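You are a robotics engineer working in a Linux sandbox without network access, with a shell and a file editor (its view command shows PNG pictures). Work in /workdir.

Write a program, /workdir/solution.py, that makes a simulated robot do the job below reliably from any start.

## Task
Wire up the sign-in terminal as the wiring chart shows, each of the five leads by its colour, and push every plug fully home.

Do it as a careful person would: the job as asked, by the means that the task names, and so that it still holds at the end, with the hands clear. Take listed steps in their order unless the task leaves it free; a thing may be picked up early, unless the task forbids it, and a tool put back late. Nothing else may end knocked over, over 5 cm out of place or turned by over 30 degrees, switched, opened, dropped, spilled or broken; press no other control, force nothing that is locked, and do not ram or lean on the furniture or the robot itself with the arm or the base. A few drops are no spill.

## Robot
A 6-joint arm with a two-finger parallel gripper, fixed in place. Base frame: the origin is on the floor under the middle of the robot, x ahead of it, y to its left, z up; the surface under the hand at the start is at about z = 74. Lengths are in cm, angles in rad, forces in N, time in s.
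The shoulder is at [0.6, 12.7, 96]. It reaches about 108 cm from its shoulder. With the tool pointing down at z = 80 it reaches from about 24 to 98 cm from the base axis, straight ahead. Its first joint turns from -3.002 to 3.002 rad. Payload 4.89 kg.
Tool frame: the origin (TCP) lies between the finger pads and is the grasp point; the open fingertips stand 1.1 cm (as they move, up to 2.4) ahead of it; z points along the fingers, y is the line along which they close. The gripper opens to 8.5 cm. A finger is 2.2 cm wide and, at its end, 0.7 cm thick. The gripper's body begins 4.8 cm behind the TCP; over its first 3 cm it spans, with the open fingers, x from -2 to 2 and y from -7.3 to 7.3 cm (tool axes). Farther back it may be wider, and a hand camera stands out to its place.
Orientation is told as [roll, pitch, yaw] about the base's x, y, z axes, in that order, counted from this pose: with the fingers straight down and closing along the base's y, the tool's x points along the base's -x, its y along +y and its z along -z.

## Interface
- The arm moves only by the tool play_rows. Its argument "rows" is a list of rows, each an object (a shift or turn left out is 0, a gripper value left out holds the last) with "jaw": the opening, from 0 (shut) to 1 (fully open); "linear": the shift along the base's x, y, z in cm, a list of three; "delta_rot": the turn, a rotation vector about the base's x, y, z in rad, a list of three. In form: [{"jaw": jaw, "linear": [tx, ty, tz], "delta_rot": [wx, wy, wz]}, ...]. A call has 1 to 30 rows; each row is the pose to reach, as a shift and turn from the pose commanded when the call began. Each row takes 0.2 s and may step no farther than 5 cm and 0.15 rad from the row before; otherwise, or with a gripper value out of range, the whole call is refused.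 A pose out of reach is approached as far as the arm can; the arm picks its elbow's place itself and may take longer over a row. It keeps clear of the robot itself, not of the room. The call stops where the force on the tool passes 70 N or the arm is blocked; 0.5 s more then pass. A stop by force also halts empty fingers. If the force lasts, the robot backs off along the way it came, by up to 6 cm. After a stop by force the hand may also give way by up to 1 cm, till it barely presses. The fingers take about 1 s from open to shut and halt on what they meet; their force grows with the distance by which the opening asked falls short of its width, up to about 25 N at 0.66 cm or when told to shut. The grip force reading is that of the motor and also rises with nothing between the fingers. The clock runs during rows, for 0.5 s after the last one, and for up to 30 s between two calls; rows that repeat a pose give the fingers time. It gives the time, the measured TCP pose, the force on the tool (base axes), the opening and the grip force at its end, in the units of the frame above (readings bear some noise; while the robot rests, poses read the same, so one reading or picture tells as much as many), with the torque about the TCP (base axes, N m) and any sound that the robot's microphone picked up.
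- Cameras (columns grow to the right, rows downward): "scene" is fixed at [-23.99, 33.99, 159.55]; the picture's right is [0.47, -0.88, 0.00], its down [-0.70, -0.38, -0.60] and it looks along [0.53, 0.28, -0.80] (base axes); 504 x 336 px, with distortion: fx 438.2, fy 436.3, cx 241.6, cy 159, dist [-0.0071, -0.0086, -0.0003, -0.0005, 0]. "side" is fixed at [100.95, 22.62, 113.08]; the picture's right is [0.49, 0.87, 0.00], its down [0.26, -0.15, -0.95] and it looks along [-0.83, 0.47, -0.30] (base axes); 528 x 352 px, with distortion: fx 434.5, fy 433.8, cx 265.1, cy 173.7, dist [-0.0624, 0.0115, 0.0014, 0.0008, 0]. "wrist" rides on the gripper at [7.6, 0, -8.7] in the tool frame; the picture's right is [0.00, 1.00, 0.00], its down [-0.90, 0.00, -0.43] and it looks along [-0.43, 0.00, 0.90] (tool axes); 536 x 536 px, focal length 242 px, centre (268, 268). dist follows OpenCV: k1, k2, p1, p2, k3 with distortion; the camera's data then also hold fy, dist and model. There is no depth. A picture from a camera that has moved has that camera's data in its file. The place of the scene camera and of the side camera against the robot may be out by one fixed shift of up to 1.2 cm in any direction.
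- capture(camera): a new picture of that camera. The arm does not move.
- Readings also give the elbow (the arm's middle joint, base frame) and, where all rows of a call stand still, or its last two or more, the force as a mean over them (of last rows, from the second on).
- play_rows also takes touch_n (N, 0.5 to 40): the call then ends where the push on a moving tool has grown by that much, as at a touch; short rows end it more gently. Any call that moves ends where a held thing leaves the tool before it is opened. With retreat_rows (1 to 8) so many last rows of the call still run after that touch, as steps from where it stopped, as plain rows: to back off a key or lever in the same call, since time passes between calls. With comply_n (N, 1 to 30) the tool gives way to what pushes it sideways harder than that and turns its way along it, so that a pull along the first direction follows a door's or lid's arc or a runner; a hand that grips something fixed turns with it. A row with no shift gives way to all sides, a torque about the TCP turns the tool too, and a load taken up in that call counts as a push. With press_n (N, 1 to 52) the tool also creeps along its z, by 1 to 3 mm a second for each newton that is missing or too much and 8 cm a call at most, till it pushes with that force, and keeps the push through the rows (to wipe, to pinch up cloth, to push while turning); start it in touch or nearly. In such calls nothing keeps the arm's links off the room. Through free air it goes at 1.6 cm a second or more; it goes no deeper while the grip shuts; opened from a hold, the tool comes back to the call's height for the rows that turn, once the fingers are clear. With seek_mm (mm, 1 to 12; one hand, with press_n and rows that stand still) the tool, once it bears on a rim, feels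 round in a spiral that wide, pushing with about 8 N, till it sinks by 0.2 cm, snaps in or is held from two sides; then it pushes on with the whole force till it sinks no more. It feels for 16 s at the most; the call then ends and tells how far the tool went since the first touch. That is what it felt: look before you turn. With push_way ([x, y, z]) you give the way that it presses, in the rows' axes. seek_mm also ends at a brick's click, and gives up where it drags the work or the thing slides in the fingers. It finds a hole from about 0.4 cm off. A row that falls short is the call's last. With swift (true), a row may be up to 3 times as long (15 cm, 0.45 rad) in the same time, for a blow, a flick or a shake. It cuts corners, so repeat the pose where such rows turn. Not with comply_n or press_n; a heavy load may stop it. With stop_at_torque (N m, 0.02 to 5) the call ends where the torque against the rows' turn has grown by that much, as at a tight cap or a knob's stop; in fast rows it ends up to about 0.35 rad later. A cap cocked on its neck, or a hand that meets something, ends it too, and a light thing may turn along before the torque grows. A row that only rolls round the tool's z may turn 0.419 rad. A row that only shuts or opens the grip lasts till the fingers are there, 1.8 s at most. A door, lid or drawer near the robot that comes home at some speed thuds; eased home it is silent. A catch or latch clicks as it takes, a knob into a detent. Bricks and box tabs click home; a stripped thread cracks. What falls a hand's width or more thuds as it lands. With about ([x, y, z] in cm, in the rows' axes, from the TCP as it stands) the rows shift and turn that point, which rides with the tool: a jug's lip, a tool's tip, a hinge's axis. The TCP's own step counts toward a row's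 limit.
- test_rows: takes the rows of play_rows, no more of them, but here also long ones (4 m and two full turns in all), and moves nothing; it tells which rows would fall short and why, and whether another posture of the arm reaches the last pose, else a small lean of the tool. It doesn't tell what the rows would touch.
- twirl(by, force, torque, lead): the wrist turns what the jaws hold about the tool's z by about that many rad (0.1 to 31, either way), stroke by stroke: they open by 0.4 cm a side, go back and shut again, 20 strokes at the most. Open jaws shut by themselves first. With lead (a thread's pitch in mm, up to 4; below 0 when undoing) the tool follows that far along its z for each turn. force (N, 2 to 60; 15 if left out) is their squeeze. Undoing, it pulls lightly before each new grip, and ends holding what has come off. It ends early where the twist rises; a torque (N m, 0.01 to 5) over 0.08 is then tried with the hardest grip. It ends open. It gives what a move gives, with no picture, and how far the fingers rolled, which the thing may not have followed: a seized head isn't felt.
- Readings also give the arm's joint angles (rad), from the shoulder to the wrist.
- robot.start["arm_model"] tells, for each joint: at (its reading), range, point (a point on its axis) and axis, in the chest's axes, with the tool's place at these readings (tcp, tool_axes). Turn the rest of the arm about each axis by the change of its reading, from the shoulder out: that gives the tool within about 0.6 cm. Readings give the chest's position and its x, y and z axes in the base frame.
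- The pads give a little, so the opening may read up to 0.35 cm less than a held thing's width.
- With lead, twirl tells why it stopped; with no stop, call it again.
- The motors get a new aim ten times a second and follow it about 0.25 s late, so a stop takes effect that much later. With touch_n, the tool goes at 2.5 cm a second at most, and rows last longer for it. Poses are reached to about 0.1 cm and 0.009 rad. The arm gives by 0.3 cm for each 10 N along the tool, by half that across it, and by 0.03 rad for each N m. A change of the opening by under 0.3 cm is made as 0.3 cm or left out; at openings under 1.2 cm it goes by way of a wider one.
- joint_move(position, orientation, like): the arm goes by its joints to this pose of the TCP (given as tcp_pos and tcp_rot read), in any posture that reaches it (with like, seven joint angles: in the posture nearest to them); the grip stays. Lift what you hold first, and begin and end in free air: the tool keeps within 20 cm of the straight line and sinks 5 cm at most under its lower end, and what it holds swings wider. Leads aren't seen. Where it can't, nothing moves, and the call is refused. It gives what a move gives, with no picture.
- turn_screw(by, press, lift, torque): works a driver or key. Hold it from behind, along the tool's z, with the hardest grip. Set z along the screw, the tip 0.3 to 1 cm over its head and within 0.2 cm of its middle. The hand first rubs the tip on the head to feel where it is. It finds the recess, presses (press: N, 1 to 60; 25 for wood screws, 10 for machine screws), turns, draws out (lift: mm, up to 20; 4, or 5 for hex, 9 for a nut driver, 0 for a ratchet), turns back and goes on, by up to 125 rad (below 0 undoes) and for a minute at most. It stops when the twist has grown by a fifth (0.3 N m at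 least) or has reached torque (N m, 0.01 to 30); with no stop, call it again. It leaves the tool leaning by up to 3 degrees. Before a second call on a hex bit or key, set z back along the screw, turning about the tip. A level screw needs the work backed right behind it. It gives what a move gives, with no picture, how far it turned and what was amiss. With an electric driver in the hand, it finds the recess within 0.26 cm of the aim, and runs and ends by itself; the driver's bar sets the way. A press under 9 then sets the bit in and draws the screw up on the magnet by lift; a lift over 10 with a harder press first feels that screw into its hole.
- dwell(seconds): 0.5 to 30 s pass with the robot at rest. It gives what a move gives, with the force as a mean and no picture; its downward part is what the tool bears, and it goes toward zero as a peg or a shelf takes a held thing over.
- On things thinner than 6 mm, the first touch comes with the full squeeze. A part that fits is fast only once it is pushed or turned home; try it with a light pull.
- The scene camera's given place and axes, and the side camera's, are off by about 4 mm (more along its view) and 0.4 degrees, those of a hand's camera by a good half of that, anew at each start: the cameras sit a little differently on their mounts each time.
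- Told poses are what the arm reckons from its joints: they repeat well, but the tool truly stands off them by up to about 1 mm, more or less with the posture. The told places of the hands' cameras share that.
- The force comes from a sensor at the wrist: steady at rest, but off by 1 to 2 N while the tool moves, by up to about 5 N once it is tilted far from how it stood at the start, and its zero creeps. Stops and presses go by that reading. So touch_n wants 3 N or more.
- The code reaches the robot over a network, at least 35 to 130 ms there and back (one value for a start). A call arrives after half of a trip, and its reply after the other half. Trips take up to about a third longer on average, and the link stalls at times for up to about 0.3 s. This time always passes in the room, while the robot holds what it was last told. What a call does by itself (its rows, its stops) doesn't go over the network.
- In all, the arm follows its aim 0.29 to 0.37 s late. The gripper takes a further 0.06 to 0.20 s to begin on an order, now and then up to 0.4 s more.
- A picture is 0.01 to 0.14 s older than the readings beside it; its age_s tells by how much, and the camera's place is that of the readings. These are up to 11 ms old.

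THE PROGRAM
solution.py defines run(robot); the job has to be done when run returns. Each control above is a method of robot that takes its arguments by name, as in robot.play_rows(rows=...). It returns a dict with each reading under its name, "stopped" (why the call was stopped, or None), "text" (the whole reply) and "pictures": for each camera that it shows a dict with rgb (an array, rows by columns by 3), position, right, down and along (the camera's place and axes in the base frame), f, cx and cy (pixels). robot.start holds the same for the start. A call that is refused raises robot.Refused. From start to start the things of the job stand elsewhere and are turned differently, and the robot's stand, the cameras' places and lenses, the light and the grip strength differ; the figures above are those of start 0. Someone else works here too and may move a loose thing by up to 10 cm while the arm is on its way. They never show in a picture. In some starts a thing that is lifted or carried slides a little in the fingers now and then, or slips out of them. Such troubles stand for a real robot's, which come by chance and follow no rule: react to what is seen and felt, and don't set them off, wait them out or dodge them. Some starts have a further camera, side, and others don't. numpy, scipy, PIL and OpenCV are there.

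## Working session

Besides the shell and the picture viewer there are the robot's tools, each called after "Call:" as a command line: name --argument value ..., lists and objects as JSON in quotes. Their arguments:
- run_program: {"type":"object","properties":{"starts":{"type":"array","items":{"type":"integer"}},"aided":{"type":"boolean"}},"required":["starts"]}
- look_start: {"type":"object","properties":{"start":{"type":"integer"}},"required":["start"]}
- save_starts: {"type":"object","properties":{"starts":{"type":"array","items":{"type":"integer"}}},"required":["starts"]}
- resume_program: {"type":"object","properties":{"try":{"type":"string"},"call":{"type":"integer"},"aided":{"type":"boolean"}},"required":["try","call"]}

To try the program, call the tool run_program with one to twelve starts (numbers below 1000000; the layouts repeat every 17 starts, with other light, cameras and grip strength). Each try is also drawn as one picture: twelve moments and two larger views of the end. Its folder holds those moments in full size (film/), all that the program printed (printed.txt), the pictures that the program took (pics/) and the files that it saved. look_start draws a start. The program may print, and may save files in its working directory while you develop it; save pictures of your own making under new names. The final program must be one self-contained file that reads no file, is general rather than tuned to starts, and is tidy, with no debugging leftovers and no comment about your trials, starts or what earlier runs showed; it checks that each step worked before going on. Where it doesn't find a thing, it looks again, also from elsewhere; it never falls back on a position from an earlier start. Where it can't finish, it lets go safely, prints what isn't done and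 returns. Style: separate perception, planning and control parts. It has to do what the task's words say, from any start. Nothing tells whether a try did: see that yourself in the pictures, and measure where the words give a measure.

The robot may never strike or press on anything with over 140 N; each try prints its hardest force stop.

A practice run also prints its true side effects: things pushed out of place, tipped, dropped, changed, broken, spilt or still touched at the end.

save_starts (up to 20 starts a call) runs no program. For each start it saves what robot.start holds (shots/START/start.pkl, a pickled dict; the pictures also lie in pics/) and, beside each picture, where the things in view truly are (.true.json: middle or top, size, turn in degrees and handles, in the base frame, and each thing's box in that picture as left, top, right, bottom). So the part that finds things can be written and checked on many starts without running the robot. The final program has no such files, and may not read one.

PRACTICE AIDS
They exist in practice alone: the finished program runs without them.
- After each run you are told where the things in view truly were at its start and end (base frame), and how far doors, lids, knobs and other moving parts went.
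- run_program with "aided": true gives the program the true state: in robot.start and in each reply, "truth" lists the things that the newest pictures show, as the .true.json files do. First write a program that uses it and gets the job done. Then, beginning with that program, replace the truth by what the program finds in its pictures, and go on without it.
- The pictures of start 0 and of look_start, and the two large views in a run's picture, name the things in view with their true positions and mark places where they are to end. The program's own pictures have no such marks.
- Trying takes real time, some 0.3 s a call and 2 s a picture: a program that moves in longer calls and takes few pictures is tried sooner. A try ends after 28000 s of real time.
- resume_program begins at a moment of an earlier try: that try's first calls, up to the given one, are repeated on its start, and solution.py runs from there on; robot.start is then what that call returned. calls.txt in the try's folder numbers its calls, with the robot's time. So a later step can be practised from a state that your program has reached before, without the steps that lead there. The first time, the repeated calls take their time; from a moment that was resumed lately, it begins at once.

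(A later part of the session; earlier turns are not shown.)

```bash
cd /workdir; cat src/p0_head.py src/p1_model.py src/p2_survey.py
```

```text
"""Wire up the sign-in terminal as its wiring chart shows.

The hand camera is calibrated on the scene, the chart and the labels are read and the ports are measured. Then, plug
by plug: look over the table, pick a plug that lies free (or pull one free), check how it sits in the fingers and push
it home. At the end every port is inspected. Lengths are in cm, angles in rad, forces in N, all in the base frame.
"""
import itertools
from dataclasses import dataclass, field, replace
from enum import Enum
from functools import cached_property, lru_cache

import cv2
import numpy as np
from scipy.ndimage import map_coordinates
from scipy.optimize import least_squares, linear_sum_assignment
from scipy.sparse.csgraph import dijkstra
from scipy.spatial.distance import cdist
from scipy.spatial.transform import Rotation


# ======================================================================================================================
# Models of the robot and of the equipment
# ======================================================================================================================

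UP = np.array([0.0, 0.0, 1.0])
TOOL_DOWN = np.diag([-1.0, 1.0, -1.0])
CAMERA_IN_TOOL = np.array([7.6, 0.0, -8.7])
CAMERA_TILT = 0.445
FULL_OPENING = 8.5
PAD_HALF_WIDTH = 1.1
PAD_THICKNESS = 0.75
ROUGH_TABLE_HEIGHT = 74.0

TERMINAL_TITLE = 'SIGN-IN TERMINAL'
TERMINAL_LABELS = ('PRINTER', 'READER', 'CHIME', 'NET', 'POWER')
DEVICE_NAMES = ('BADGE PRINTER', 'CARD READER', 'DOOR CHIME', 'NETWORK BOX', 'POWER PACK')
HUES = {'red': 2, 'yellow': 50, 'green': 130, 'blue': 217}
COLOURS = (*HUES, 'black')
TERMINAL_HEIGHT = 6.0
TERMINAL_HALF_WIDTH = 12.5
TITLE_SETBACK = 2.0
BOX_HALF_WIDTH, BOX_DEPTH = 5.4, 12.0
CHART_NEAREST, CHART_HEIGHT = 9.0, 32.0
PORT_HEIGHT = 3.0
LABEL_HEIGHT = 4.9
BODY_LENGTH, BODY_HEIGHT, BODY_ROUNDING = 2.8, 1.2, 0.24
BOOT_LENGTH = 1.0
CABLE_RADIUS = 0.2
CABLE_LENGTH = 40.0


@dataclass(frozen=True)
class Kind:
    """A kind of connector: the size of its socket, the width of the plug's body and the length of its tip."""
    socket: tuple
    is_round: bool
    width: float
    tip: float


KINDS = (Kind((1.3, 0.52), False, 1.7, 0.9), Kind((1.25, 0.87), False, 1.4, 1.3),
         Kind((0.42, 0.42), True, 1.4, 1.4), Kind((0.62, 0.62), True, 1.4, 1.0))


class JobError(Exception):
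    """The job cannot go on."""


def unit(vector):
    return vector / np.linalg.norm(vector, axis=-1, keepdims=True)


def level(heading):
    """The horizontal unit vector at this heading."""
    return np.array([np.cos(heading), np.sin(heading), 0.0])


def nearest_turn(angle, reference):
    """The angle plus the whole turns that bring it nearest to the reference."""
    return reference + (angle - reference + np.pi) % (2 * np.pi) - np.pi


def attitude(heading, rise, roll):
    """Axes whose x points at the heading, raised by `rise`, and that are rolled about that x."""
    return Rotation.from_euler('ZYX', [heading, -rise, roll]).as_matrix()


def cuboid(xs, ys, zs):
    return np.array(list(itertools.product(xs, ys, zs)), float)


@dataclass(frozen=True)
class Pose:
    """A pose of the tool. The hand camera looks along the heading; with a lean the fingers point that way too."""
    position: np.ndarray
    heading: float
    lean: float = 0.0
    roll: float = 0.0

    @cached_property
    def axes(self):
        return attitude(self.heading, self.lean, self.roll) @ TOOL_DOWN

    def to_base(self, points):
        return self.position + np.asarray(points) @ self.axes.T

    def to_tool(self, points):
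        return (np.asarray(points) - self.position) @ self.axes

    @classmethod
    def of(cls, reading):
        """The measured pose. The first and the last joint tell which turn of the heading it is."""
        roll, pitch, yaw = reading['tcp_rot']
        joints = reading['joint angles']
        return cls(np.array(reading['tcp_pos']), nearest_turn(yaw, joints[0] - joints[-1]), -pitch, roll)

    def shifted(self, shift):
        return replace(self, position=self.position + shift)

    def placing(self, in_tool, at):
        """This attitude, moved so that a point of the tool lies at the given place."""
        return replace(self, position=at - self.axes @ in_tool)

    def towards(self, other, share):
        return Pose(*(a + (b - a) * share for a, b in zip((self.position, self.heading, self.lean, self.roll),
                                                          (other.position, other.heading, other.lean, other.roll))))


def fingertip(opening):
    """How far the fingertips stand ahead of the TCP at this opening."""
    return np.sqrt(5.75 ** 2 - (opening / 2 - 0.55) ** 2) - 3.28


def gripper_parts(opening):
    """The corners of convex parts that enclose the gripper, in the tool frame."""
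    half, tip = opening / 2, fingertip(opening)
    swing = 0.8 * (1 - opening / FULL_OPENING)
    knuckle = (3.06 + 3.15 * np.cos(swing) + 0.38 * np.sin(swing), -8.35 + 3.15 * np.sin(swing))
    finger = [cuboid((-PAD_HALF_WIDTH, PAD_HALF_WIDTH), (half, half + PAD_THICKNESS), (tip - 3.8, tip)),
              cuboid((-0.9, 0.9), (half, half + 1.45), (tip - 3.8, tip - 1.0)),
              np.vstack([cuboid((-1.4, 1.4), (half, half + 1.6), (tip - 3.6,)),
                         cuboid((-1.4, 1.4), (half, half + 3.2), (tip - 4.7, tip - 5.7))]),
              np.vstack([cuboid((-2, 2), (half + 0.1, half + 1.45), (tip - 3.8, tip - 5)),
                         cuboid((-2, 2), (0.6, 2), (-7.75,))]),
              np.vstack([cuboid((-1.2, 1.2), (half + 1.9, half + 3.2), (tip - 5.1,)),
                         cuboid((-1.2, 1.2), (3, knuckle[0] + 0.7), (knuckle[1] - 0.7, knuckle[1] + 0.3))])]
    return finger + [part * [1, -1, 1] for part in finger] + [cuboid((-3.2, 3.2), (-3.8, 3.8), (-8.5, -6.2))]


@dataclass(frozen=True)
class Row:
    """The line of the box fronts: its middle on the table, and the heading that points into the fronts."""
    origin: np.ndarray
    heading: float

    @property
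    def inward(self):
        return level(self.heading)

    @property
    def right(self):
        return level(self.heading - np.pi / 2)

    @property
    def table(self):
        return self.origin[2]

    def point(self, right, inward, up):
        return self.origin + right * self.right + inward * self.inward + up * UP

    def place(self, coordinates):
        return self.origin + coordinates @ np.array([self.right, self.inward, UP])

    def coordinates(self, points):
        return (np.asarray(points) - self.origin) @ np.array([self.right, self.inward, UP]).T


@dataclass(frozen=True)
class Plug:
    """A plug: the middle of its body, axes whose x points to its tip, and how well pictures bear that out."""
    colour: str
    kind: Kind
    centre: np.ndarray
    axes: np.ndarray
    support: float = 0.0
    on_side: bool = False

    @property
    def heading(self):
        return np.arctan2(self.axes[1, 0], self.axes[0, 0])

    @property
    def rise(self):
        return np.arcsin(self.axes[2, 0])

    @property
    def width(self):
        return BODY_HEIGHT if self.on_side else self.kind.width

    @property
    def height(self):
        return self.kind.width if self.on_side else BODY_HEIGHT

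    @property
    def fits_port(self):
        return self.kind.is_round or not self.on_side

    @property
    def half_size(self):
        return np.array([BODY_LENGTH, self.width, self.height]) / 2

    @property
    def front(self):
        return self.place([BODY_LENGTH / 2, 0, 0])

    @property
    def tip(self):
        return self.place([BODY_LENGTH / 2 + self.kind.tip, 0, 0])

    @property
    def body(self):
        return self.place(cuboid((-1, 1), (-1, 1), (-1, 1)) * self.half_size)

    @property
    def ends(self):
        """The corners of two convex parts that enclose the tip and the boot."""
        across, high = np.outer(self.kind.socket, (-0.5, 0.5))[::-1 if self.on_side else 1]
        return [self.place(cuboid(BODY_LENGTH / 2 + np.array([0, self.kind.tip]), across, high)),
                self.place(cuboid(-BODY_LENGTH / 2 - np.array([0, BOOT_LENGTH]), (-0.3, 0.3), (-0.3, 0.3)))]

    def place(self, points):
        return self.centre + np.asarray(points) @ self.axes.T

    def turned_over(self):
        """The plug as it would lie on the next face of its body."""
        return replace(self, on_side=not self.on_side, centre=self.place([0, 0, (self.width - self.height) / 2]))

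    def pitched(self, angle):
        """The plug with its body lowered by turning it about the middle of its tip."""
        pivot = np.array([(BODY_LENGTH + self.kind.tip) / 2, 0, 0])
        axes = self.axes @ attitude(0, angle, 0)
        return replace(self, centre=self.place(pivot) - axes @ pivot, axes=axes)

    def clearance(self, points):
        """The least distance of the points from the body, the tip and the boot."""
        offsets = np.abs((points - self.centre) @ self.axes)
        ends = np.array([BODY_LENGTH / 2 + self.kind.tip, self.kind.socket[0] / 2, self.kind.socket[1] / 2])
        return min((offsets - half_size).max(1).min() for half_size in (self.half_size, ends))

    def in_tool(self, pose):
        return replace(self, centre=pose.to_tool(self.centre), axes=pose.axes.T @ self.axes)

    def in_base(self, pose):
        return replace(self, centre=pose.to_base(self.centre), axes=pose.axes @ self.axes)


@dataclass(eq=False)
class Port:
    """A socket, the height of its box, the colour that the chart gives it and whether it has its plug."""
    name: str
    position: np.ndarray
    kind: Kind
    box_height: float
    colour: str
    filled: bool = False


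@dataclass(frozen=True)
class Station:
    """The row of boxes with their ports."""
    row: Row
    ports: list

    def seated(self, port):
        """The port's plug as it stands when it is fully home."""
        return Plug(port.colour, port.kind, port.position - BODY_LENGTH / 2 * self.row.inward,
                    attitude(self.row.heading, 0, 0))

    def open_ports(self, colour):
        """The ports that still want a plug of this colour, from left to right."""
        return sorted((port for port in self.ports if port.colour == colour and not port.filled),
                      key=lambda port: port.position @ self.row.right)

    @property
    def wired(self):
        """The colours of the leads that are in at both ends."""
        return [colour for colour in COLOURS if not self.open_ports(colour)]

    @cached_property
    def boxes(self):
        """Blocks that enclose the boxes, each as its lowest and highest row coordinates."""
        return [np.array([(right - BOX_HALF_WIDTH, 0, 0), (right + BOX_HALF_WIDTH, BOX_DEPTH, port.box_height)])
                for port in self.ports for right in self.row.coordinates(port.position)[:1]]

    @property
    def plugs_home(self):
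        """Blocks that enclose the plugs in the ports."""
        return [self.row.coordinates(port.position) + np.array([(-port.kind.width, -2 * (BODY_LENGTH + BOOT_LENGTH), -BODY_HEIGHT),
                                                                (port.kind.width, 0, BODY_HEIGHT)]) / 2
                for port in self.ports if port.filled]

    def clearance(self, points):
        """The least distance of the points from those blocks and from the room that the chart may take."""
        points = self.row.coordinates(points)
        chart = np.array([(-100, CHART_NEAREST, 0), (100, 100, CHART_HEIGHT)])
        return min(np.maximum(low - points, points - high).max(1).min()
                   for low, high in (*self.boxes, *self.plugs_home, chart))

# ======================================================================================================================
# Perception: pictures and the hand camera's calibration
# ======================================================================================================================

@dataclass(frozen=True)
class Sheet:
    """A grid on a plane, as a picture shows it: the first cell's place, the ways across and down, the cell size."""
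    corner: np.ndarray
    across: np.ndarray
    down: np.ndarray
    shape: tuple
    cell: float

    @classmethod
    def around(cls, centre, across, down, width, height, cell):
        return cls(centre - across * width / 2 - down * height / 2, across, down,
                   (round(height / cell) + 1, round(width / cell) + 1), cell)

    def point(self, column, row):
        return self.corner + self.cell * (np.multiply.outer(column, self.across) + np.multiply.outer(row, self.down))

    def index(self, points):
        return (np.asarray(points) - self.corner) @ np.array([self.across, self.down]).T / self.cell

    @cached_property
    def points(self):
        return self.point(*np.meshgrid(np.arange(self.shape[1]), np.arange(self.shape[0])))


class View:
    """A picture with its pinhole camera. `mount` corrects the camera's told place and axes."""

    def __init__(self, shot, mount=np.zeros(6), tool=None, opening=FULL_OPENING):
        told = np.array([shot['right'], shot['down'], shot['along']]).T
        self.shot, self.tool, self.opening = shot, tool, opening
        self.rgb = np.asarray(shot['rgb'])
        self.centre = shot['position'] + told @ mount[:3]
        self.axes = told @ Rotation.from_rotvec(mount[3:]).as_matrix()
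        self.focal, self.middle = shot['f'], np.array([shot['cx'], shot['cy']]) - 0.5

    def remounted(self, mount):
        return View(self.shot, mount, self.tool, self.opening)

    def project(self, points):
        local = (np.asarray(points) - self.centre) @ self.axes
        return self.middle + self.focal * local[..., :2] / np.maximum(local[..., 2:], 0.3)

    def rays(self, pixels):
        slope = (np.asarray(pixels, float) - self.middle) / self.focal
        return unit(np.concatenate([slope, np.ones_like(slope[..., :1])], -1) @ self.axes.T)

    def at_height(self, pixels, height):
        """Where the pixels' rays meet a level plane; far away for rays that do not."""
        rays = self.rays(pixels)
        return self.centre + rays * (self.centre[2] - height) / np.maximum(-rays[..., 2:], 1e-3)

    def sample(self, image, points, interpolation=cv2.INTER_LINEAR):
        """The values of an image of this view at a grid of points, 0 outside of the picture."""
        return cv2.remap(image, self.project(points).astype(np.float32), None, interpolation)

    def silhouette(self, parts, margin=0):
        """The mask of convex parts, each given by its corners."""
        mask = np.zeros(self.rgb.shape[:2], np.uint8)
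        for corners in parts:
            cv2.fillConvexPoly(mask, cv2.convexHull(self.project(corners).round().astype(np.int32)), 1)
        return cv2.dilate(mask, np.ones((2 * margin + 1,) * 2, np.uint8)) > 0

    @cached_property
    def pixels(self):
        return np.stack(np.meshgrid(np.arange(self.rgb.shape[1]), np.arange(self.rgb.shape[0])), -1)

    @cached_property
    def grey(self):
        return self.rgb.astype(np.float32).mean(2)
< truncated lines 383-419 >
...they do not fix it."""
    matches = []
    for i, j in itertools.combinations(range(len(views)), 2):
        if np.linalg.norm(views[i].centre - views[j].centre) > 3:
            pixels_a, pixels_b = match_features(views[i], views[j])
            plausible = np.abs(epipolar_errors(views[i], views[j], pixels_a, pixels_b)) < 8
            matches.append((i, j, pixels_a[plausible], pixels_b[plausible]))

    def errors(mount):
        cameras = [view.remounted(mount) for view in views]
        return np.concatenate([epipolar_errors(cameras[i], cameras[j], a, b) for i, j, a, b in matches])

    if sum(len(match[2]) for match in matches) < 300:
        return None
    rough = least_squares(errors, np.zeros(6), loss='soft_l1', x_scale='jac').x
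    fit = least_squares(errors, rough, loss='cauchy', f_scale=0.3, x_scale='jac')
    return fit.x if np.median(np.abs(fit.fun)) < 0.5 and np.abs(fit.x[:3]).max() < 1.2 else None


def meeting_point(centres, rays, weights):
    """The point nearest to several rays."""
    across = (np.eye(3) - rays[:, :, None] * rays[:, None, :]) * np.asarray(weights)[:, None, None]
    return np.linalg.solve(across.sum(0), np.einsum('nij,nj->i', across, centres))


# ======================================================================================================================
# Perception: lettering, ports and the wiring chart
# ======================================================================================================================

LETTER_WIDTHS = {' ': 0.278, 'I': 0.278, '-': 0.333, 'M': 0.833, 'W': 0.944, **dict.fromkeys('FLT', 0.611),
                 **dict.fromkeys('EPSVXY', 0.667), **dict.fromkeys('ABCDHKNRU', 0.722), **dict.fromkeys('GO', 0.778)}
DRAWING_SIZE = 60


@lru_cache(None)
def draw_text(text):
    """Centred lines of bold sans-serif capitals, white on black, with DRAWING_SIZE pixels to the em."""
    lines = text.split('\n')
    lengths = [sum(LETTER_WIDTHS[letter] for letter in line) for line in lines]
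    width, height = max(lengths) + 0.5, 1.08 * len(lines) + 0.1
    canvas = np.zeros((round(height * DRAWING_SIZE), round(width * DRAWING_SIZE)), np.uint8)
    for number, (line, length) in enumerate(zip(lines, lengths)):
        left = (width - length) / 2
        for letter in line:
            glyph = cv2.putText(np.zeros((160, 160), np.uint8), letter, (10, 130), cv2.FONT_HERSHEY_SIMPLEX, 5, 1)
            strokes = np.argwhere(glyph).astype(float)
            if len(strokes):
                strokes = (strokes - (strokes.min(0) + strokes.max(0)) / 2) / np.maximum(np.ptp(strokes, axis=0), 1)
                extent = (0.58, LETTER_WIDTHS[letter] - (0.15 if letter in 'ATVWXY' else 0.24))
                middle = (0.59 + 1.08 * number, left + LETTER_WIDTHS[letter] / 2)
                canvas[tuple(((strokes * extent + middle) * DRAWING_SIZE).round().astype(int).T)] = 1
            left += LETTER_WIDTHS[letter]
    return cv2.dilate(canvas, cv2.getStructuringElement(cv2.MORPH_ELLIPSE, (9, 9))).astype(np.float32)


def shrink(drawing, factor):
    small = cv2.resize(drawing, None, fx=factor, fy=factor, interpolation=cv2.INTER_AREA)
    return cv2.GaussianBlur(small, (0, 0), 0.8)


def text_patterns(text, smallest, largest, cell):
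    """The text at type sizes from smallest to largest."""
    sizes = np.geomspace(smallest, largest, round(np.log(largest / smallest) / 0.04) + 1)
    return [shrink(draw_text(text), size / cell / DRAWING_SIZE) for size in sizes]


def socket_patterns(kind, cell):
    """A socket with its bright rim, as it looks on a light, a grey and a black front."""
    x, y = np.abs(np.meshgrid(np.arange(-25, 26) * cell, np.arange(-19, 20) * cell))
    half_width, half_height = np.array(kind.socket) / 2
    outside = np.hypot(x, y) - half_width if kind.is_round else np.maximum(x - half_width, y - half_height)
    hole, with_rim = (np.clip(0.5 - (outside - rim) / cell, 0, 1) for rim in (0, 0.08))
    return [cv2.GaussianBlur((front * (1 - with_rim) + with_rim - hole).astype(np.float32), (0, 0), 0.06 / cell)
            for front in (1.2, 0.5, 0.1)]


def best_match(image, seen, patterns, either_sign=True):
    """The best correlation of a pattern with the seen part of an image, and the column and row of its middle."""
    best = (0.0, 0.0, 0.0)
    for pattern in patterns:
        if pattern.shape[0] + 2 > image.shape[0] or pattern.shape[1] + 2 > image.shape[1]:
            continue
        scores = cv2.matchTemplate(image, pattern, cv2.TM_CCOEFF_NORMED)
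        whole = cv2.erode(seen, np.ones(pattern.shape, np.uint8), anchor=(0, 0))[:scores.shape[0], :scores.shape[1]]
        scores = (np.abs(scores) if either_sign else scores) * whole
        row, column = np.add(np.unravel_index(scores[1:-1, 1:-1].argmax(), scores[1:-1, 1:-1].shape), 1)
        if scores[row, column] > best[0]:
            offsets = [np.clip((after - before) / (2 * max(2 * peak - before - after, 1e-6)), -0.5, 0.5)
                       for before, peak, after in (scores[row, column - 1:column + 2], scores[row - 1:row + 2, column])]
            best = (scores[row, column], column + offsets[0] + (pattern.shape[1] - 1) / 2,
                    row + offsets[1] + (pattern.shape[0] - 1) / 2)
    return best


def sight(view, sheet, patterns, either_sign=True):
    """The best match on a sheet as one view shows it: its score and its place."""
    seen = view.sample(view.unhidden, sheet.points, cv2.INTER_NEAREST)
    score, column, row = best_match(view.sample(view.grey, sheet.points), seen, patterns, either_sign)
    return score, sheet.point(column, row)


def locate(views, sheet, patterns, slack, least_score, either_sign=True):
    """Triangulate a pattern that lies parallel to a sheet and near it. Gives its place (or None) and its score."""
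    sightings = [(view.centre, *sight(view, sheet, patterns, either_sign)) for view in views]
    sightings = [sighting for sighting in sightings if sighting[1] > least_score]
    if len(sightings) < 2:
        return None, 0.0
    centres, scores, places = (np.array(column) for column in zip(*sightings))
    rays, weights = unit(places - centres), scores ** 4 / ((places - centres) ** 2).sum(1)
    best = np.zeros(len(rays), bool)
    for pair in map(list, itertools.combinations(range(len(rays)), 2)):
        if rays[pair[0]] @ rays[pair[1]] < 0.985:
            point = meeting_point(centres[pair], rays[pair], weights[pair])
            agree = np.linalg.norm(np.cross(rays, point - centres), axis=1) < slack
            near = abs((point - sheet.corner) @ np.cross(sheet.across, sheet.down)) < 10 * slack
            if near and agree[pair].all() and weights[agree].sum() > weights[best].sum():
                best = agree
    if not best.any():
        return None, 0.0
    return meeting_point(centres[best], rays[best], weights[best]), np.sort(scores[best])[-2:].mean()


def colour_classes(rgb, least_saturation):
    """For each pixel of a white-balanced image, 1 + the index in COLOURS of its hue; 0 where it is not colourful."""
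    hue, saturation, value = cv2.split(cv2.cvtColor(rgb.astype(np.float32), cv2.COLOR_RGB2HSV))
    classes = np.zeros(hue.shape, np.uint8)
    colourful = (saturation > least_saturation) & (saturation * value > 0.07)
    for number, centre in enumerate(HUES.values(), 1):
        classes[colourful & (np.abs((hue - centre + 180) % 360 - 180) < (24 if centre < 90 else 36))] = number
    return classes


def colourful_spot(view):
    """Roughly where a fixed camera sees the leads on the table, or None."""
    classes = colour_classes(view.rgb / np.median(view.rgb, axis=(0, 1)), 0.4)
    spots = [np.median(view.at_height(view.pixels[classes == number], ROUGH_TABLE_HEIGHT), axis=0)
             for number in range(1, len(HUES) + 1) if (classes == number).sum() > 20]
    return np.median(spots, axis=0) if spots else None


def find_terminal(view):
    """A rough Row from the title on the terminal's top, or None."""
    def search(centre, headings, width, height, cell):
        patterns = text_patterns(TERMINAL_TITLE, 2.13, 2.13, cell)
        sheets = [Sheet.around(centre, level(heading - np.pi / 2), -level(heading), width, height, cell)
                  for heading in headings]
        return sorted(((*sight(view, sheet, patterns, either_sign=False), heading)
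                       for sheet, heading in zip(sheets, headings)), key=lambda hit: -hit[0])

    middle = view.at_height(view.middle * [1, 0.7], ROUGH_TABLE_HEIGHT + TERMINAL_HEIGHT)
    rough = search(middle, np.radians(np.arange(-180, 180, 2)), 100, 100, 0.22)[:8]
    score, place, heading = max((search(place, heading + np.radians(np.arange(-3, 3.1, 0.5)), 25, 7, 0.15)[0]
                                 for _, place, heading in rough), key=lambda hit: hit[0])
    if score < 0.58:
        return None
    return Row(place - TITLE_SETBACK * level(heading) - TERMINAL_HEIGHT * UP, heading)


def find_sockets(views, row, guesses):
    """The places of sockets of one kind near the guesses (None for one that is not found), and that kind."""
    def search(guess, kind):
        nearest = sorted(views, key=lambda view: np.linalg.norm(view.centre - guess))[:4]
        sheet = Sheet.around(guess, row.right, -UP, 3.6, 2.8, 0.04)
        return locate(nearest, sheet, socket_patterns(kind, sheet.cell), 0.12, 0.45, either_sign=False)

    finds = {kind: [search(guess, kind) for guess in guesses] for kind in KINDS}
    kind = max(KINDS, key=lambda kind: sum(score for _, score in finds[kind]))
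    return [place for place, _ in finds[kind]], kind


def find_station(views, row, wiring):
    """The Station with the two ports of each chart line, or None unless all of them are found."""
    front = Sheet.around(row.point(0, 0, LABEL_HEIGHT), row.right, -UP, 2 * TERMINAL_HALF_WIDTH + 3, 4, 0.07)
    tops = Sheet.around(row.point(0, 4, TERMINAL_HEIGHT), row.right, -row.inward, 110, 14, 0.1)
    high_views = [view for view in views if view.centre[2] > row.table + 18]
    marks = {}
    for label, _, device in wiring:
        marks[label], _ = locate(views, front, text_patterns(label, 0.85, 1.2, front.cell), 0.2, 0.65)
        marks[device], _ = locate(high_views, tops, text_patterns(device.replace(' ', '\n'), 0.8, 2.3, tops.cell),
                                  0.3, 0.68)
    if any(mark is None for mark in marks.values()):
        return None
    _, depth, height = np.median(row.coordinates([marks[label] for label, _, _ in wiring]), axis=0)
    row = Row(row.point(0, depth, height - LABEL_HEIGHT), row.heading)
    ports = []
    for label, colour, device in wiring:
        spots = row.coordinates([marks[label], marks[device]])
        places, kind = find_sockets(views, row, [row.point(right, 0, PORT_HEIGHT) for right, _, _ in spots])
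        ports += [Port(name, place, kind, max(spot[2], TERMINAL_HEIGHT), colour)
                  for name, place, spot in zip((label, device), places, spots)]
    if any(port.position is None for port in ports):
        return None
    right, depth, height = row.coordinates([port.position for port in ports]).T
    slope, offset = np.polyfit(right, depth, 1)
    if np.diff(np.sort(right)).min() < 2 or np.ptp(depth - slope * right) > 0.4 or np.ptp(height) > 0.4:
        return None
    return Station(Row(row.point(0, offset, np.median(height) - PORT_HEIGHT), row.heading + np.arctan(slope)), ports)


def find_chart(views, row):
    """A sheet on the upright board behind the terminal, or None."""
    points = []
    for first, second in itertools.combinations(views, 2):
        pixels_a, pixels_b = match_features(first, second)
        good = np.abs(epipolar_errors(first, second, pixels_a, pixels_b)) < 0.8
        points += [meeting_point(np.array([first.centre, second.centre]), np.array(rays), (1, 1))
                   for rays in zip(first.rays(pixels_a[good]), second.rays(pixels_b[good])) if rays[0] @ rays[1] < 0.995]
    points = np.array(points).reshape(-1, 3)
    right, depth, height = row.coordinates(points).T
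    points = points[(np.abs(right) < 50) & (depth > 0) & (depth < 45) & (height > 8.5) & (height < 40)]
    if len(points) < 20:
        return None
    corners = points[np.random.default_rng(0).integers(len(points), size=(3, 200))]
    normals = np.cross(corners[1] - corners[0], corners[2] - corners[0])
    on_board = max((np.abs((points - corner) @ unit(normal)) < 0.4 for corner, normal in zip(corners[0], normals)
                    if np.linalg.norm(normal) > 1), key=np.sum)
    middle = points[on_board].mean(0)
    normal = np.linalg.svd(points[on_board] - middle, full_matrices=False)[2][2]
    normal *= np.sign(normal @ row.inward)
    across = unit(np.cross(normal, UP))
    return Sheet.around(middle, across, np.cross(normal, across), 60, 36, 0.12)


def read_chart(view, sheet):
    """The chart's lines as (terminal label, colour, device name), or None if this view does not show them clearly."""
    rgb = view.sample(view.rgb, sheet.points).astype(np.float32)
    seen = view.sample(view.unhidden, sheet.points, cv2.INTER_NEAREST)
    rgb /= np.maximum(np.median(rgb[rgb.shape[0] // 3:-rgb.shape[0] // 3, rgb.shape[1] // 3:-rgb.shape[1] // 3],
                                axis=(0, 1)), 1)
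    classes = colour_classes(rgb, 0.24)
    paper = cv2.morphologyEx(rgb.max(2), cv2.MORPH_CLOSE, np.ones((round(1.5 / sheet.cell), 1), np.uint8))
    classes[(classes == 0) & (rgb.max(2) < 0.6 * paper)] = len(COLOURS)
    bars = []
    for number in range(1, len(COLOURS) + 1):
        long_runs = cv2.morphologyEx((classes == number) * seen, cv2.MORPH_OPEN,
                                     np.ones((1, round(5 / sheet.cell)), np.uint8))
        _, _, boxes, middles = cv2.connectedComponentsWithStats(long_runs)
        if len(boxes) < 2:
            return None
        largest = 1 + boxes[1:, cv2.CC_STAT_AREA].argmax()
        bars.append((boxes[largest, 0], boxes[largest, 0] + boxes[largest, 2], middles[largest, 1]))

    def read_column(words, ends, side, width):
        boxes = [Sheet.around(sheet.point(end, bar[2]) + side * width / 2 * sheet.across, sheet.across, sheet.down,
                              width + 2, 4.2, sheet.cell) for end, bar in zip(ends, bars)]
        scores = np.array([[sight(view, box, text_patterns(word, 1.4, 2.6, sheet.cell))[0] for word in words]
                           for box in boxes])
        rows, chosen = linear_sum_assignment(-scores)
        return [words[index] for index in chosen] if scores[rows, chosen].min() > 0.55 else None

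    labels = read_column(TERMINAL_LABELS, [bar[0] for bar in bars], -1, 11)
    devices = read_column(DEVICE_NAMES, [bar[1] for bar in bars], 1, 15)
    return list(zip(labels, COLOURS, devices)) if labels and devices else None


def read_wiring(views, row):
    """The chart's lines from the first view that shows them clearly, or None."""
    sheet = find_chart(views, row)
    return sheet and next(filter(None, (read_chart(view, sheet) for view in views)), None)
```

```bash
cd /workdir; sed -n 55,120p src/p2_survey.py; cat src/p3_leads.py
```

```text
        rays = self.rays(pixels)
        return self.centre + rays * (self.centre[2] - height) / np.maximum(-rays[..., 2:], 1e-3)

    def sample(self, image, points, interpolation=cv2.INTER_LINEAR):
        """The values of an image of this view at a grid of points, 0 outside of the picture."""
        return cv2.remap(image, self.project(points).astype(np.float32), None, interpolation)

    def silhouette(self, parts, margin=0):
        """The mask of convex parts, each given by its corners."""
        mask = np.zeros(self.rgb.shape[:2], np.uint8)
        for corners in parts:
            cv2.fillConvexPoly(mask, cv2.convexHull(self.project(corners).round().astype(np.int32)), 1)
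        return cv2.dilate(mask, np.ones((2 * margin + 1,) * 2, np.uint8)) > 0

    @cached_property
    def pixels(self):
        return np.stack(np.meshgrid(np.arange(self.rgb.shape[1]), np.arange(self.rgb.shape[0])), -1)

    @cached_property
    def grey(self):
        return self.rgb.astype(np.float32).mean(2)

    @cached_property
    def gripper(self):
        return [self.tool.to_base(part) for part in gripper_parts(self.opening)]

    @cached_property
    def unhidden(self):
        """1 where the gripper is not in the way."""
        return (~self.silhouette(self.gripper, margin=5)).astype(np.uint8)

    @cached_property
    def features(self):
        large = cv2.resize(self.grey.astype(np.uint8), None, fx=2, fy=2, interpolation=cv2.INTER_CUBIC)
        mask = cv2.resize(self.unhidden, None, fx=2, fy=2, interpolation=cv2.INTER_NEAREST)
        points, descriptors = cv2.SIFT_create(1500, contrastThreshold=0.02).detectAndCompute(large, mask)
        return np.array([point.pt for point in points]).reshape(-1, 2) / 2 - 0.375, descriptors


def match_features(first, second):
    """The pixels of the two views that show the same spots."""
    (points_a, descriptors_a), (points_b, descriptors_b) = first.features, second.features
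    pairs = []
    if min(len(points_a), len(points_b)) >= 2:
        pairs = [(best.queryIdx, best.trainIdx) for best, other in
                 cv2.BFMatcher().knnMatch(descriptors_a, descriptors_b, k=2) if best.distance < 0.7 * other.distance]
    pairs = np.array(pairs, int).reshape(-1, 2)
    return points_a[pairs[:, 0]], points_b[pairs[:, 1]]


def epipolar_errors(first, second, pixels_a, pixels_b):
    rays_a, rays_b, base = first.rays(pixels_a), second.rays(pixels_b), second.centre - first.centre
    normal_a, normal_b = np.cross(base, rays_a), np.cross(base, rays_b)
    return first.focal * (normal_a * rays_b).sum(1) / np.sqrt((normal_a ** 2).sum(1) + (normal_b ** 2).sum(1))


def calibrate_mount(views):
    """The correction of the camera's mount that makes the views agree best, or None if they do not fix it."""
    matches = []
    for i, j in itertools.combinations(range(len(views)), 2):
        if np.linalg.norm(views[i].centre - views[j].centre) > 3:
            pixels_a, pixels_b = match_features(views[i], views[j])
            plausible = np.abs(epipolar_errors(views[i], views[j], pixels_a, pixels_b)) < 8
            matches.append((i, j, pixels_a[plausible], pixels_b[plausible]))

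    def errors(mount):

# ======================================================================================================================
# Perception: leads and plugs
# ======================================================================================================================

BLACK, UNKNOWN = len(COLOURS), len(COLOURS) + 1
WORK_WIDTH, WORK_DEPTH = 116.0, 46.0
LYING_SPREAD = np.array([1.0, 1.0, 0.3, 0.15, 0.15, 0.5])
HELD_SPREAD = np.array([0.4, 0.1, 0.25, 0.03, 0.12, 0.03])
SEATED_SPREAD = np.array([0.5, 0.1, 0.1, 0.05, 0.05, 0.05])


def class_of(colour):
    return 1 + COLOURS.index(colour)


class LeadView:
    """A view in which the leads are told from the table. `classes` is 0 for the table, else class_of(colour) or UNKNOWN."""

    def __init__(self, view, station):
        self.view, row = view, station.row
        self.boxes, plugs_home = (view.silhouette([row.place(cuboid(*block.T)) for block in blocks], margin=2)
                                  for blocks in (station.boxes, station.plugs_home))
        inward = row.coordinates(view.at_height(view.pixels, row.table))[..., 1]
        known = (view.unhidden > 0) & ~self.boxes & (inward > -WORK_DEPTH) & (inward < BOX_DEPTH)
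        rgb = view.rgb / np.maximum(np.median(view.rgb[known] if known.any() else view.rgb[0], axis=0), 1)
        rgb = cv2.GaussianBlur(rgb.astype(np.float32), (0, 0), 0.6)
        pixel_size = (view.centre[2] - row.table) / view.focal
        size = int(3.2 / pixel_size) | 1
        self.paleness = 1.5 * rgb.min(2) - 0.5 * rgb.max(2)
        table = cv2.morphologyEx(np.where(known, cv2.blur(self.paleness, (3, 3)), np.float32(1.2)), cv2.MORPH_CLOSE,
                                 np.ones((size, size), np.uint8)).clip(0.2)
        contrast = known * (1 - self.paleness / table)
        self.classes = colour_classes(rgb / table[..., None], 0.16)
        brightness = rgb.max(2) / table
        self.classes[(colour_classes(rgb / table[..., None], 0.28) == 0) & (brightness < 0.68)] = BLACK
        self.classes[contrast < np.maximum(0.22, 0.48 * cv2.dilate(contrast, np.ones((5, 5), np.uint8)))] = 0
        self.classes[~known | plugs_home] = UNKNOWN
        colourless = (self.classes == 0) | (self.classes >= BLACK)
        from_colour = cv2.distanceTransform(colourless.astype(np.uint8), cv2.DIST_L2, 3) * pixel_size
        too_dark_for_shadow = brightness < np.interp(from_colour, (0.1, 0.3, 1.0), (0.2, 0.4, 0.56))
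        self.sure_classes = self.classes * ((self.classes != BLACK) | too_dark_for_shadow)

    def classes_at(self, points, sure=False):
        """The classes at a grid of points; if they have to be sure, without the black that may be a shadow."""
        return UNKNOWN - self.view.sample(UNKNOWN - (self.sure_classes if sure else self.classes), points, cv2.INTER_NEAREST)

    def near_others(self, colour, radius):
        """The mask of the pixels within a radius of the leads of other colours."""
        others = ~np.isin(self.sure_classes, (0, class_of(colour), UNKNOWN))
        others = cv2.morphologyEx(others.astype(np.uint8), cv2.MORPH_OPEN, np.ones((2, 2), np.uint8))
        return cv2.distanceTransform(1 - others, cv2.DIST_L2, 3) <= radius


def share_of_views(lead_views, sheet, classes, sure=False):
    """For each cell of a sheet, which share of the views that see it show one of these classes there."""
    seen = np.array([lead_view.classes_at(sheet.points, sure) for lead_view in lead_views])
    return (np.isin(seen, classes).sum(0) / np.maximum((seen != UNKNOWN).sum(0), 1)).astype(np.float32)


def mean_over(region):
    return region / region.sum()


def best_places(sheet, layers, template, headings, least_score, spacing):
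    """Slide and turn a template over the layers of a level sheet; the fits as (score, place, heading), the best first.

    template(x, y) gives a kernel for each layer, from the distances along the heading and away from that line."""
    steps = np.arange(-round(3.5 / sheet.cell), round(3.5 / sheet.cell) + 1)
    offsets = sheet.point(*np.meshgrid(steps, steps)) - sheet.corner
    scores = []
    for heading in headings:
        kernels = template(offsets @ level(heading), np.abs(offsets @ level(heading + np.pi / 2)))
        scores.append(sum(cv2.filter2D(layer, -1, kernel.astype(np.float32), borderType=cv2.BORDER_CONSTANT)
                          for layer, kernel in zip(layers, kernels)))
    best, turn = np.max(scores, axis=0), np.argmax(scores, axis=0)
    places = []
    while best.max() > least_score:
        row, column = np.unravel_index(best.argmax(), best.shape)
        places.append((best[row, column], sheet.point(column, row), headings[turn[row, column]]))
        cv2.circle(best, (int(column), int(row)), round(spacing / sheet.cell), 0, -1)
    return places


def spot_plugs(lead_views, sheet, colour, kind):
    """Rough poses of the plugs of a colour that lie on the table, the clearest first."""
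    def template(x, y):
        past_end, past_side = np.abs(x) - BODY_LENGTH / 2, y - kind.width / 2
        around = (past_end < 1) & (past_side < 0.8) & (y > 0.5) & ((past_end > 0.2) | (past_side > 0.3))
        in_line = (past_end > 0) & (past_end < 2) & (y < 0.25)
        return [mean_over((past_end < 0) & (past_side < 0)) - 0.7 * mean_over(around) - 0.6 * np.sign(x) * mean_over(in_line)]

    own = share_of_views(lead_views, sheet, class_of(colour))
    return [Plug(colour, kind, place, attitude(heading, 0, 0), score) for score, place, heading in
            best_places(sheet, [own], template, np.radians(np.arange(-180, 180, 10)), 0.83, 3.2)]


def spot_cable(lead_views, sheet, colour):
    """Places where this lead's cable lies on the table with room for the fingers, as (score, place, heading)."""
    def template(x, y):
        beside = mean_over((np.abs(x) < 1.4) & (y > 0.65) & (y < 1.75))
        return [mean_over((np.abs(x) < 1.4) & (y < 0.16)), -1.5 * beside, -4 * beside]

    layers = [share_of_views(lead_views, sheet, class_of(colour)) ** 2,
              *(share_of_views(lead_views, sheet, range(1, UNKNOWN), sure) for sure in (False, True))]
    return best_places(sheet, layers, template, np.radians(np.arange(0, 180, 10)), 0.3, 1.2)


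def find_edges(lead_view, plug, reach, is_held):
    """Look for the edge of a plug's body within `reach` of its outline in a view.

    Gives a function that tells for a pose of the plug how far its outline is off the edges found, in cm."""
    view = lead_view.view
    corners = cuboid((-1, 1), (-1, 1), (-1, 1)) * (plug.half_size - BODY_ROUNDING)
    pixels = view.project(plug.place(corners))
    hull = cv2.convexHull(pixels.astype(np.float32), returnPoints=False)[:, 0]
    normals = [level(heading)[:2] for heading in np.linspace(0, 2 * np.pi, 24, endpoint=False)]
    points = [corners[(pixels @ normal).argmax()] for normal in normals]
    for start, end in zip(hull, np.roll(hull, -1)):
        count = int(np.linalg.norm(corners[end] - corners[start]) / 0.1)
        normal = unit((pixels[end] - pixels[start])[::-1] * [1, -1])
        points += list(np.linspace(corners[start], corners[end], count + 2)[1:-1])
        normals += [normal * np.sign(normal @ (pixels[start] - pixels.mean(0)))] * count
    points, normals = np.array(points), np.array(normals)
    pixel_size = (plug.centre - view.centre) @ view.axes[:, 2] / view.focal
    outline = view.project(plug.place(points)) + normals * BODY_ROUNDING / pixel_size
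    steps = np.arange(-reach / pixel_size - 0.75, reach / pixel_size + 0.76, 0.25)
    profiles = map_coordinates(lead_view.paleness, (outline[:, None] + normals[:, None] * steps[:, None]).T[::-1], order=1).T
    rises = profiles[:, 6:] - profiles[:, :-6]
    edges = outline + normals * steps[3:-3][(rises * (1 - 0.4 * (steps[3:-3] / steps[-1]) ** 2)).argmax(1), None]
    tip, boot = plug.ends
    hidden = view.silhouette([*view.gripper, boot], margin=1)
    if not is_held:
        hidden |= lead_view.boxes | view.silhouette([tip], margin=1) | lead_view.near_others(plug.colour, 0.2 / pixel_size)
    visible = map_coordinates(hidden.astype(np.uint8), outline.T[::-1], order=0, cval=1) == 0
    points, normals, edges, clear = points[visible], normals[visible], edges[visible], rises.max(1)[visible] > 0.04

    def errors(pose):
        return np.where(clear, ((view.project(pose.place(points)) - edges) * normals).sum(1) * pixel_size + BODY_ROUNDING, 1)

    return errors


def fit_plug(lead_views, guess, spread, reaches=(0.5, 0.3, 0.2, 0.15), is_held=False):
    """Fit a plug to the edges in the views. `spread` tells how far it may be off the guess along and about its axes."""
    def moved(change):
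        return replace(guess, centre=guess.place(change[:3]), axes=guess.axes @ Rotation.from_rotvec(change[3:]).as_matrix())

    def errors(change):
        return np.concatenate([measure(moved(change)) for measure in measures])

    def residuals(change):
        relative = errors(change) / (reach / 3)
        return np.concatenate([0.6 * np.sign(relative) * np.sqrt(np.log1p(relative ** 2)), change / spread])

    change = np.zeros(6)
    for reach in reaches:
        measures = [find_edges(lead_view, moved(change), reach, is_held) for lead_view in lead_views]
        change = least_squares(residuals, change, x_scale=spread, max_nfev=15).x
    close = np.abs(errors(change)) < 0.09
    return replace(moved(change), support=close.sum() / max(len(close), 12))


def fit_lying_plug(lead_views, rough):
    """Fit a plug that lies flat or, if the views clearly say so, on its side."""
    flat = fit_plug(lead_views, rough, LYING_SPREAD)
    on_side = fit_plug(lead_views, flat.turned_over(), LYING_SPREAD)
    return on_side if on_side.support > flat.support + 0.1 else flat


def surroundings(lead_views, plug):
    """Whether another lead lies across a plug or its neck, and whether a cable lies where the fingers would come down."""
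    above = max(lead_views, key=lambda lead_view: unit(lead_view.view.centre - plug.centre)[2]
                - (lead_view.classes_at(plug.centre[None, None])[0, 0] == UNKNOWN))
    length, half, high = plug.half_size
    x, y = np.meshgrid(np.arange(-5, 4, 0.05), np.arange(-2.5, 2.5, 0.05))
    top_points, neck_points, foot_points = (plug.place(np.dstack([x, y, np.full_like(x, z)]))
                                            for z in (high, CABLE_RADIUS, CABLE_RADIUS - high))
    top, neck, foot = (above.classes_at(points, sure=True) for points in (top_points, neck_points, foot_points))
    body = above.view.silhouette([plug.body, *plug.ends], margin=3).astype(np.uint8)
    around = above.view.sample(body, foot_points, cv2.INTER_NEAREST) == 0
    on_plug = (x > -length) & np.where(x < length, np.abs(y) < half - 0.15, (np.abs(y) < 0.2) & (x < length + 0.8))
    on_neck = (x > -length - 2.5) & (x < -length) & (np.abs(y) < 0.15)
    covered = any((((top == number) & on_plug).sum() > 40 or ((neck == number) & on_neck).sum() > 30)
                  and ((foot == number) & around).sum() > 120
                  for number in range(1, UNKNOWN) if number != class_of(plug.colour))
    under_fingers = around & (x > -1.7) & (x < 1.0) & (np.abs(y) < half + 1.3)
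    return covered, ((foot > 0) & (foot < UNKNOWN) & under_fingers).sum() > 60


class Overview:
    """What lies on the table: the loose plugs of each colour and the room between the leads."""

    def __init__(self, lead_views, station):
        row = station.row
        self.lead_views = lead_views
        self.sheet, plug_sheet = (Sheet.around(row.point(0, (nearest - WORK_DEPTH) / 2, height), row.right, -row.inward,
                                               WORK_WIDTH, WORK_DEPTH + nearest, 0.15)
                                  for nearest, height in ((-2.5, CABLE_RADIUS), (4, BODY_HEIGHT / 2)))
        self.leads = {colour: share_of_views(lead_views, self.sheet, class_of(colour), sure=True) > 0.3 for colour in COLOURS}
        self.plugs = []
        for colour in COLOURS:
            ports = station.open_ports(colour)
            for plug in spot_plugs(lead_views, plug_sheet, colour, ports[0].kind)[:len(ports)] if ports else []:
                self.plugs.append(fit_plug(lead_views, plug, LYING_SPREAD / 2))
        self.is_complete = len(self.plugs) == sum(not port.filled for port in station.ports)

    def lead_points(self, colour):
        """Points all along a lead, about 0.4 cm apart."""
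        return np.unique((self.sheet.points[self.leads[colour]] / 0.4).round(), axis=0) * 0.4

    def along_lead(self, colour, end, places):
        """How far the places are from a lead's end, measured along the lead. Gaps in it count fourfold."""
        nodes = np.vstack([end, places, self.lead_points(colour)])[:, :2]
        spans = cdist(nodes, nodes) + 1e-6
        return dijkstra(np.maximum(spans, 4 * spans - 3), indices=0)[1:len(places) + 1]

    def room(self, colours, points):
        """How far the points are from the leads of these colours."""
        free = sum((self.leads[colour] for colour in colours), np.zeros(self.sheet.points.shape[:2])) == 0
        distance = np.minimum(cv2.distanceTransform(free.astype(np.uint8), cv2.DIST_L2, 3) * self.sheet.cell, WORK_WIDTH)
        return map_coordinates(distance, np.moveaxis(self.sheet.index(points), -1, 0)[::-1], order=1, mode='nearest')
```

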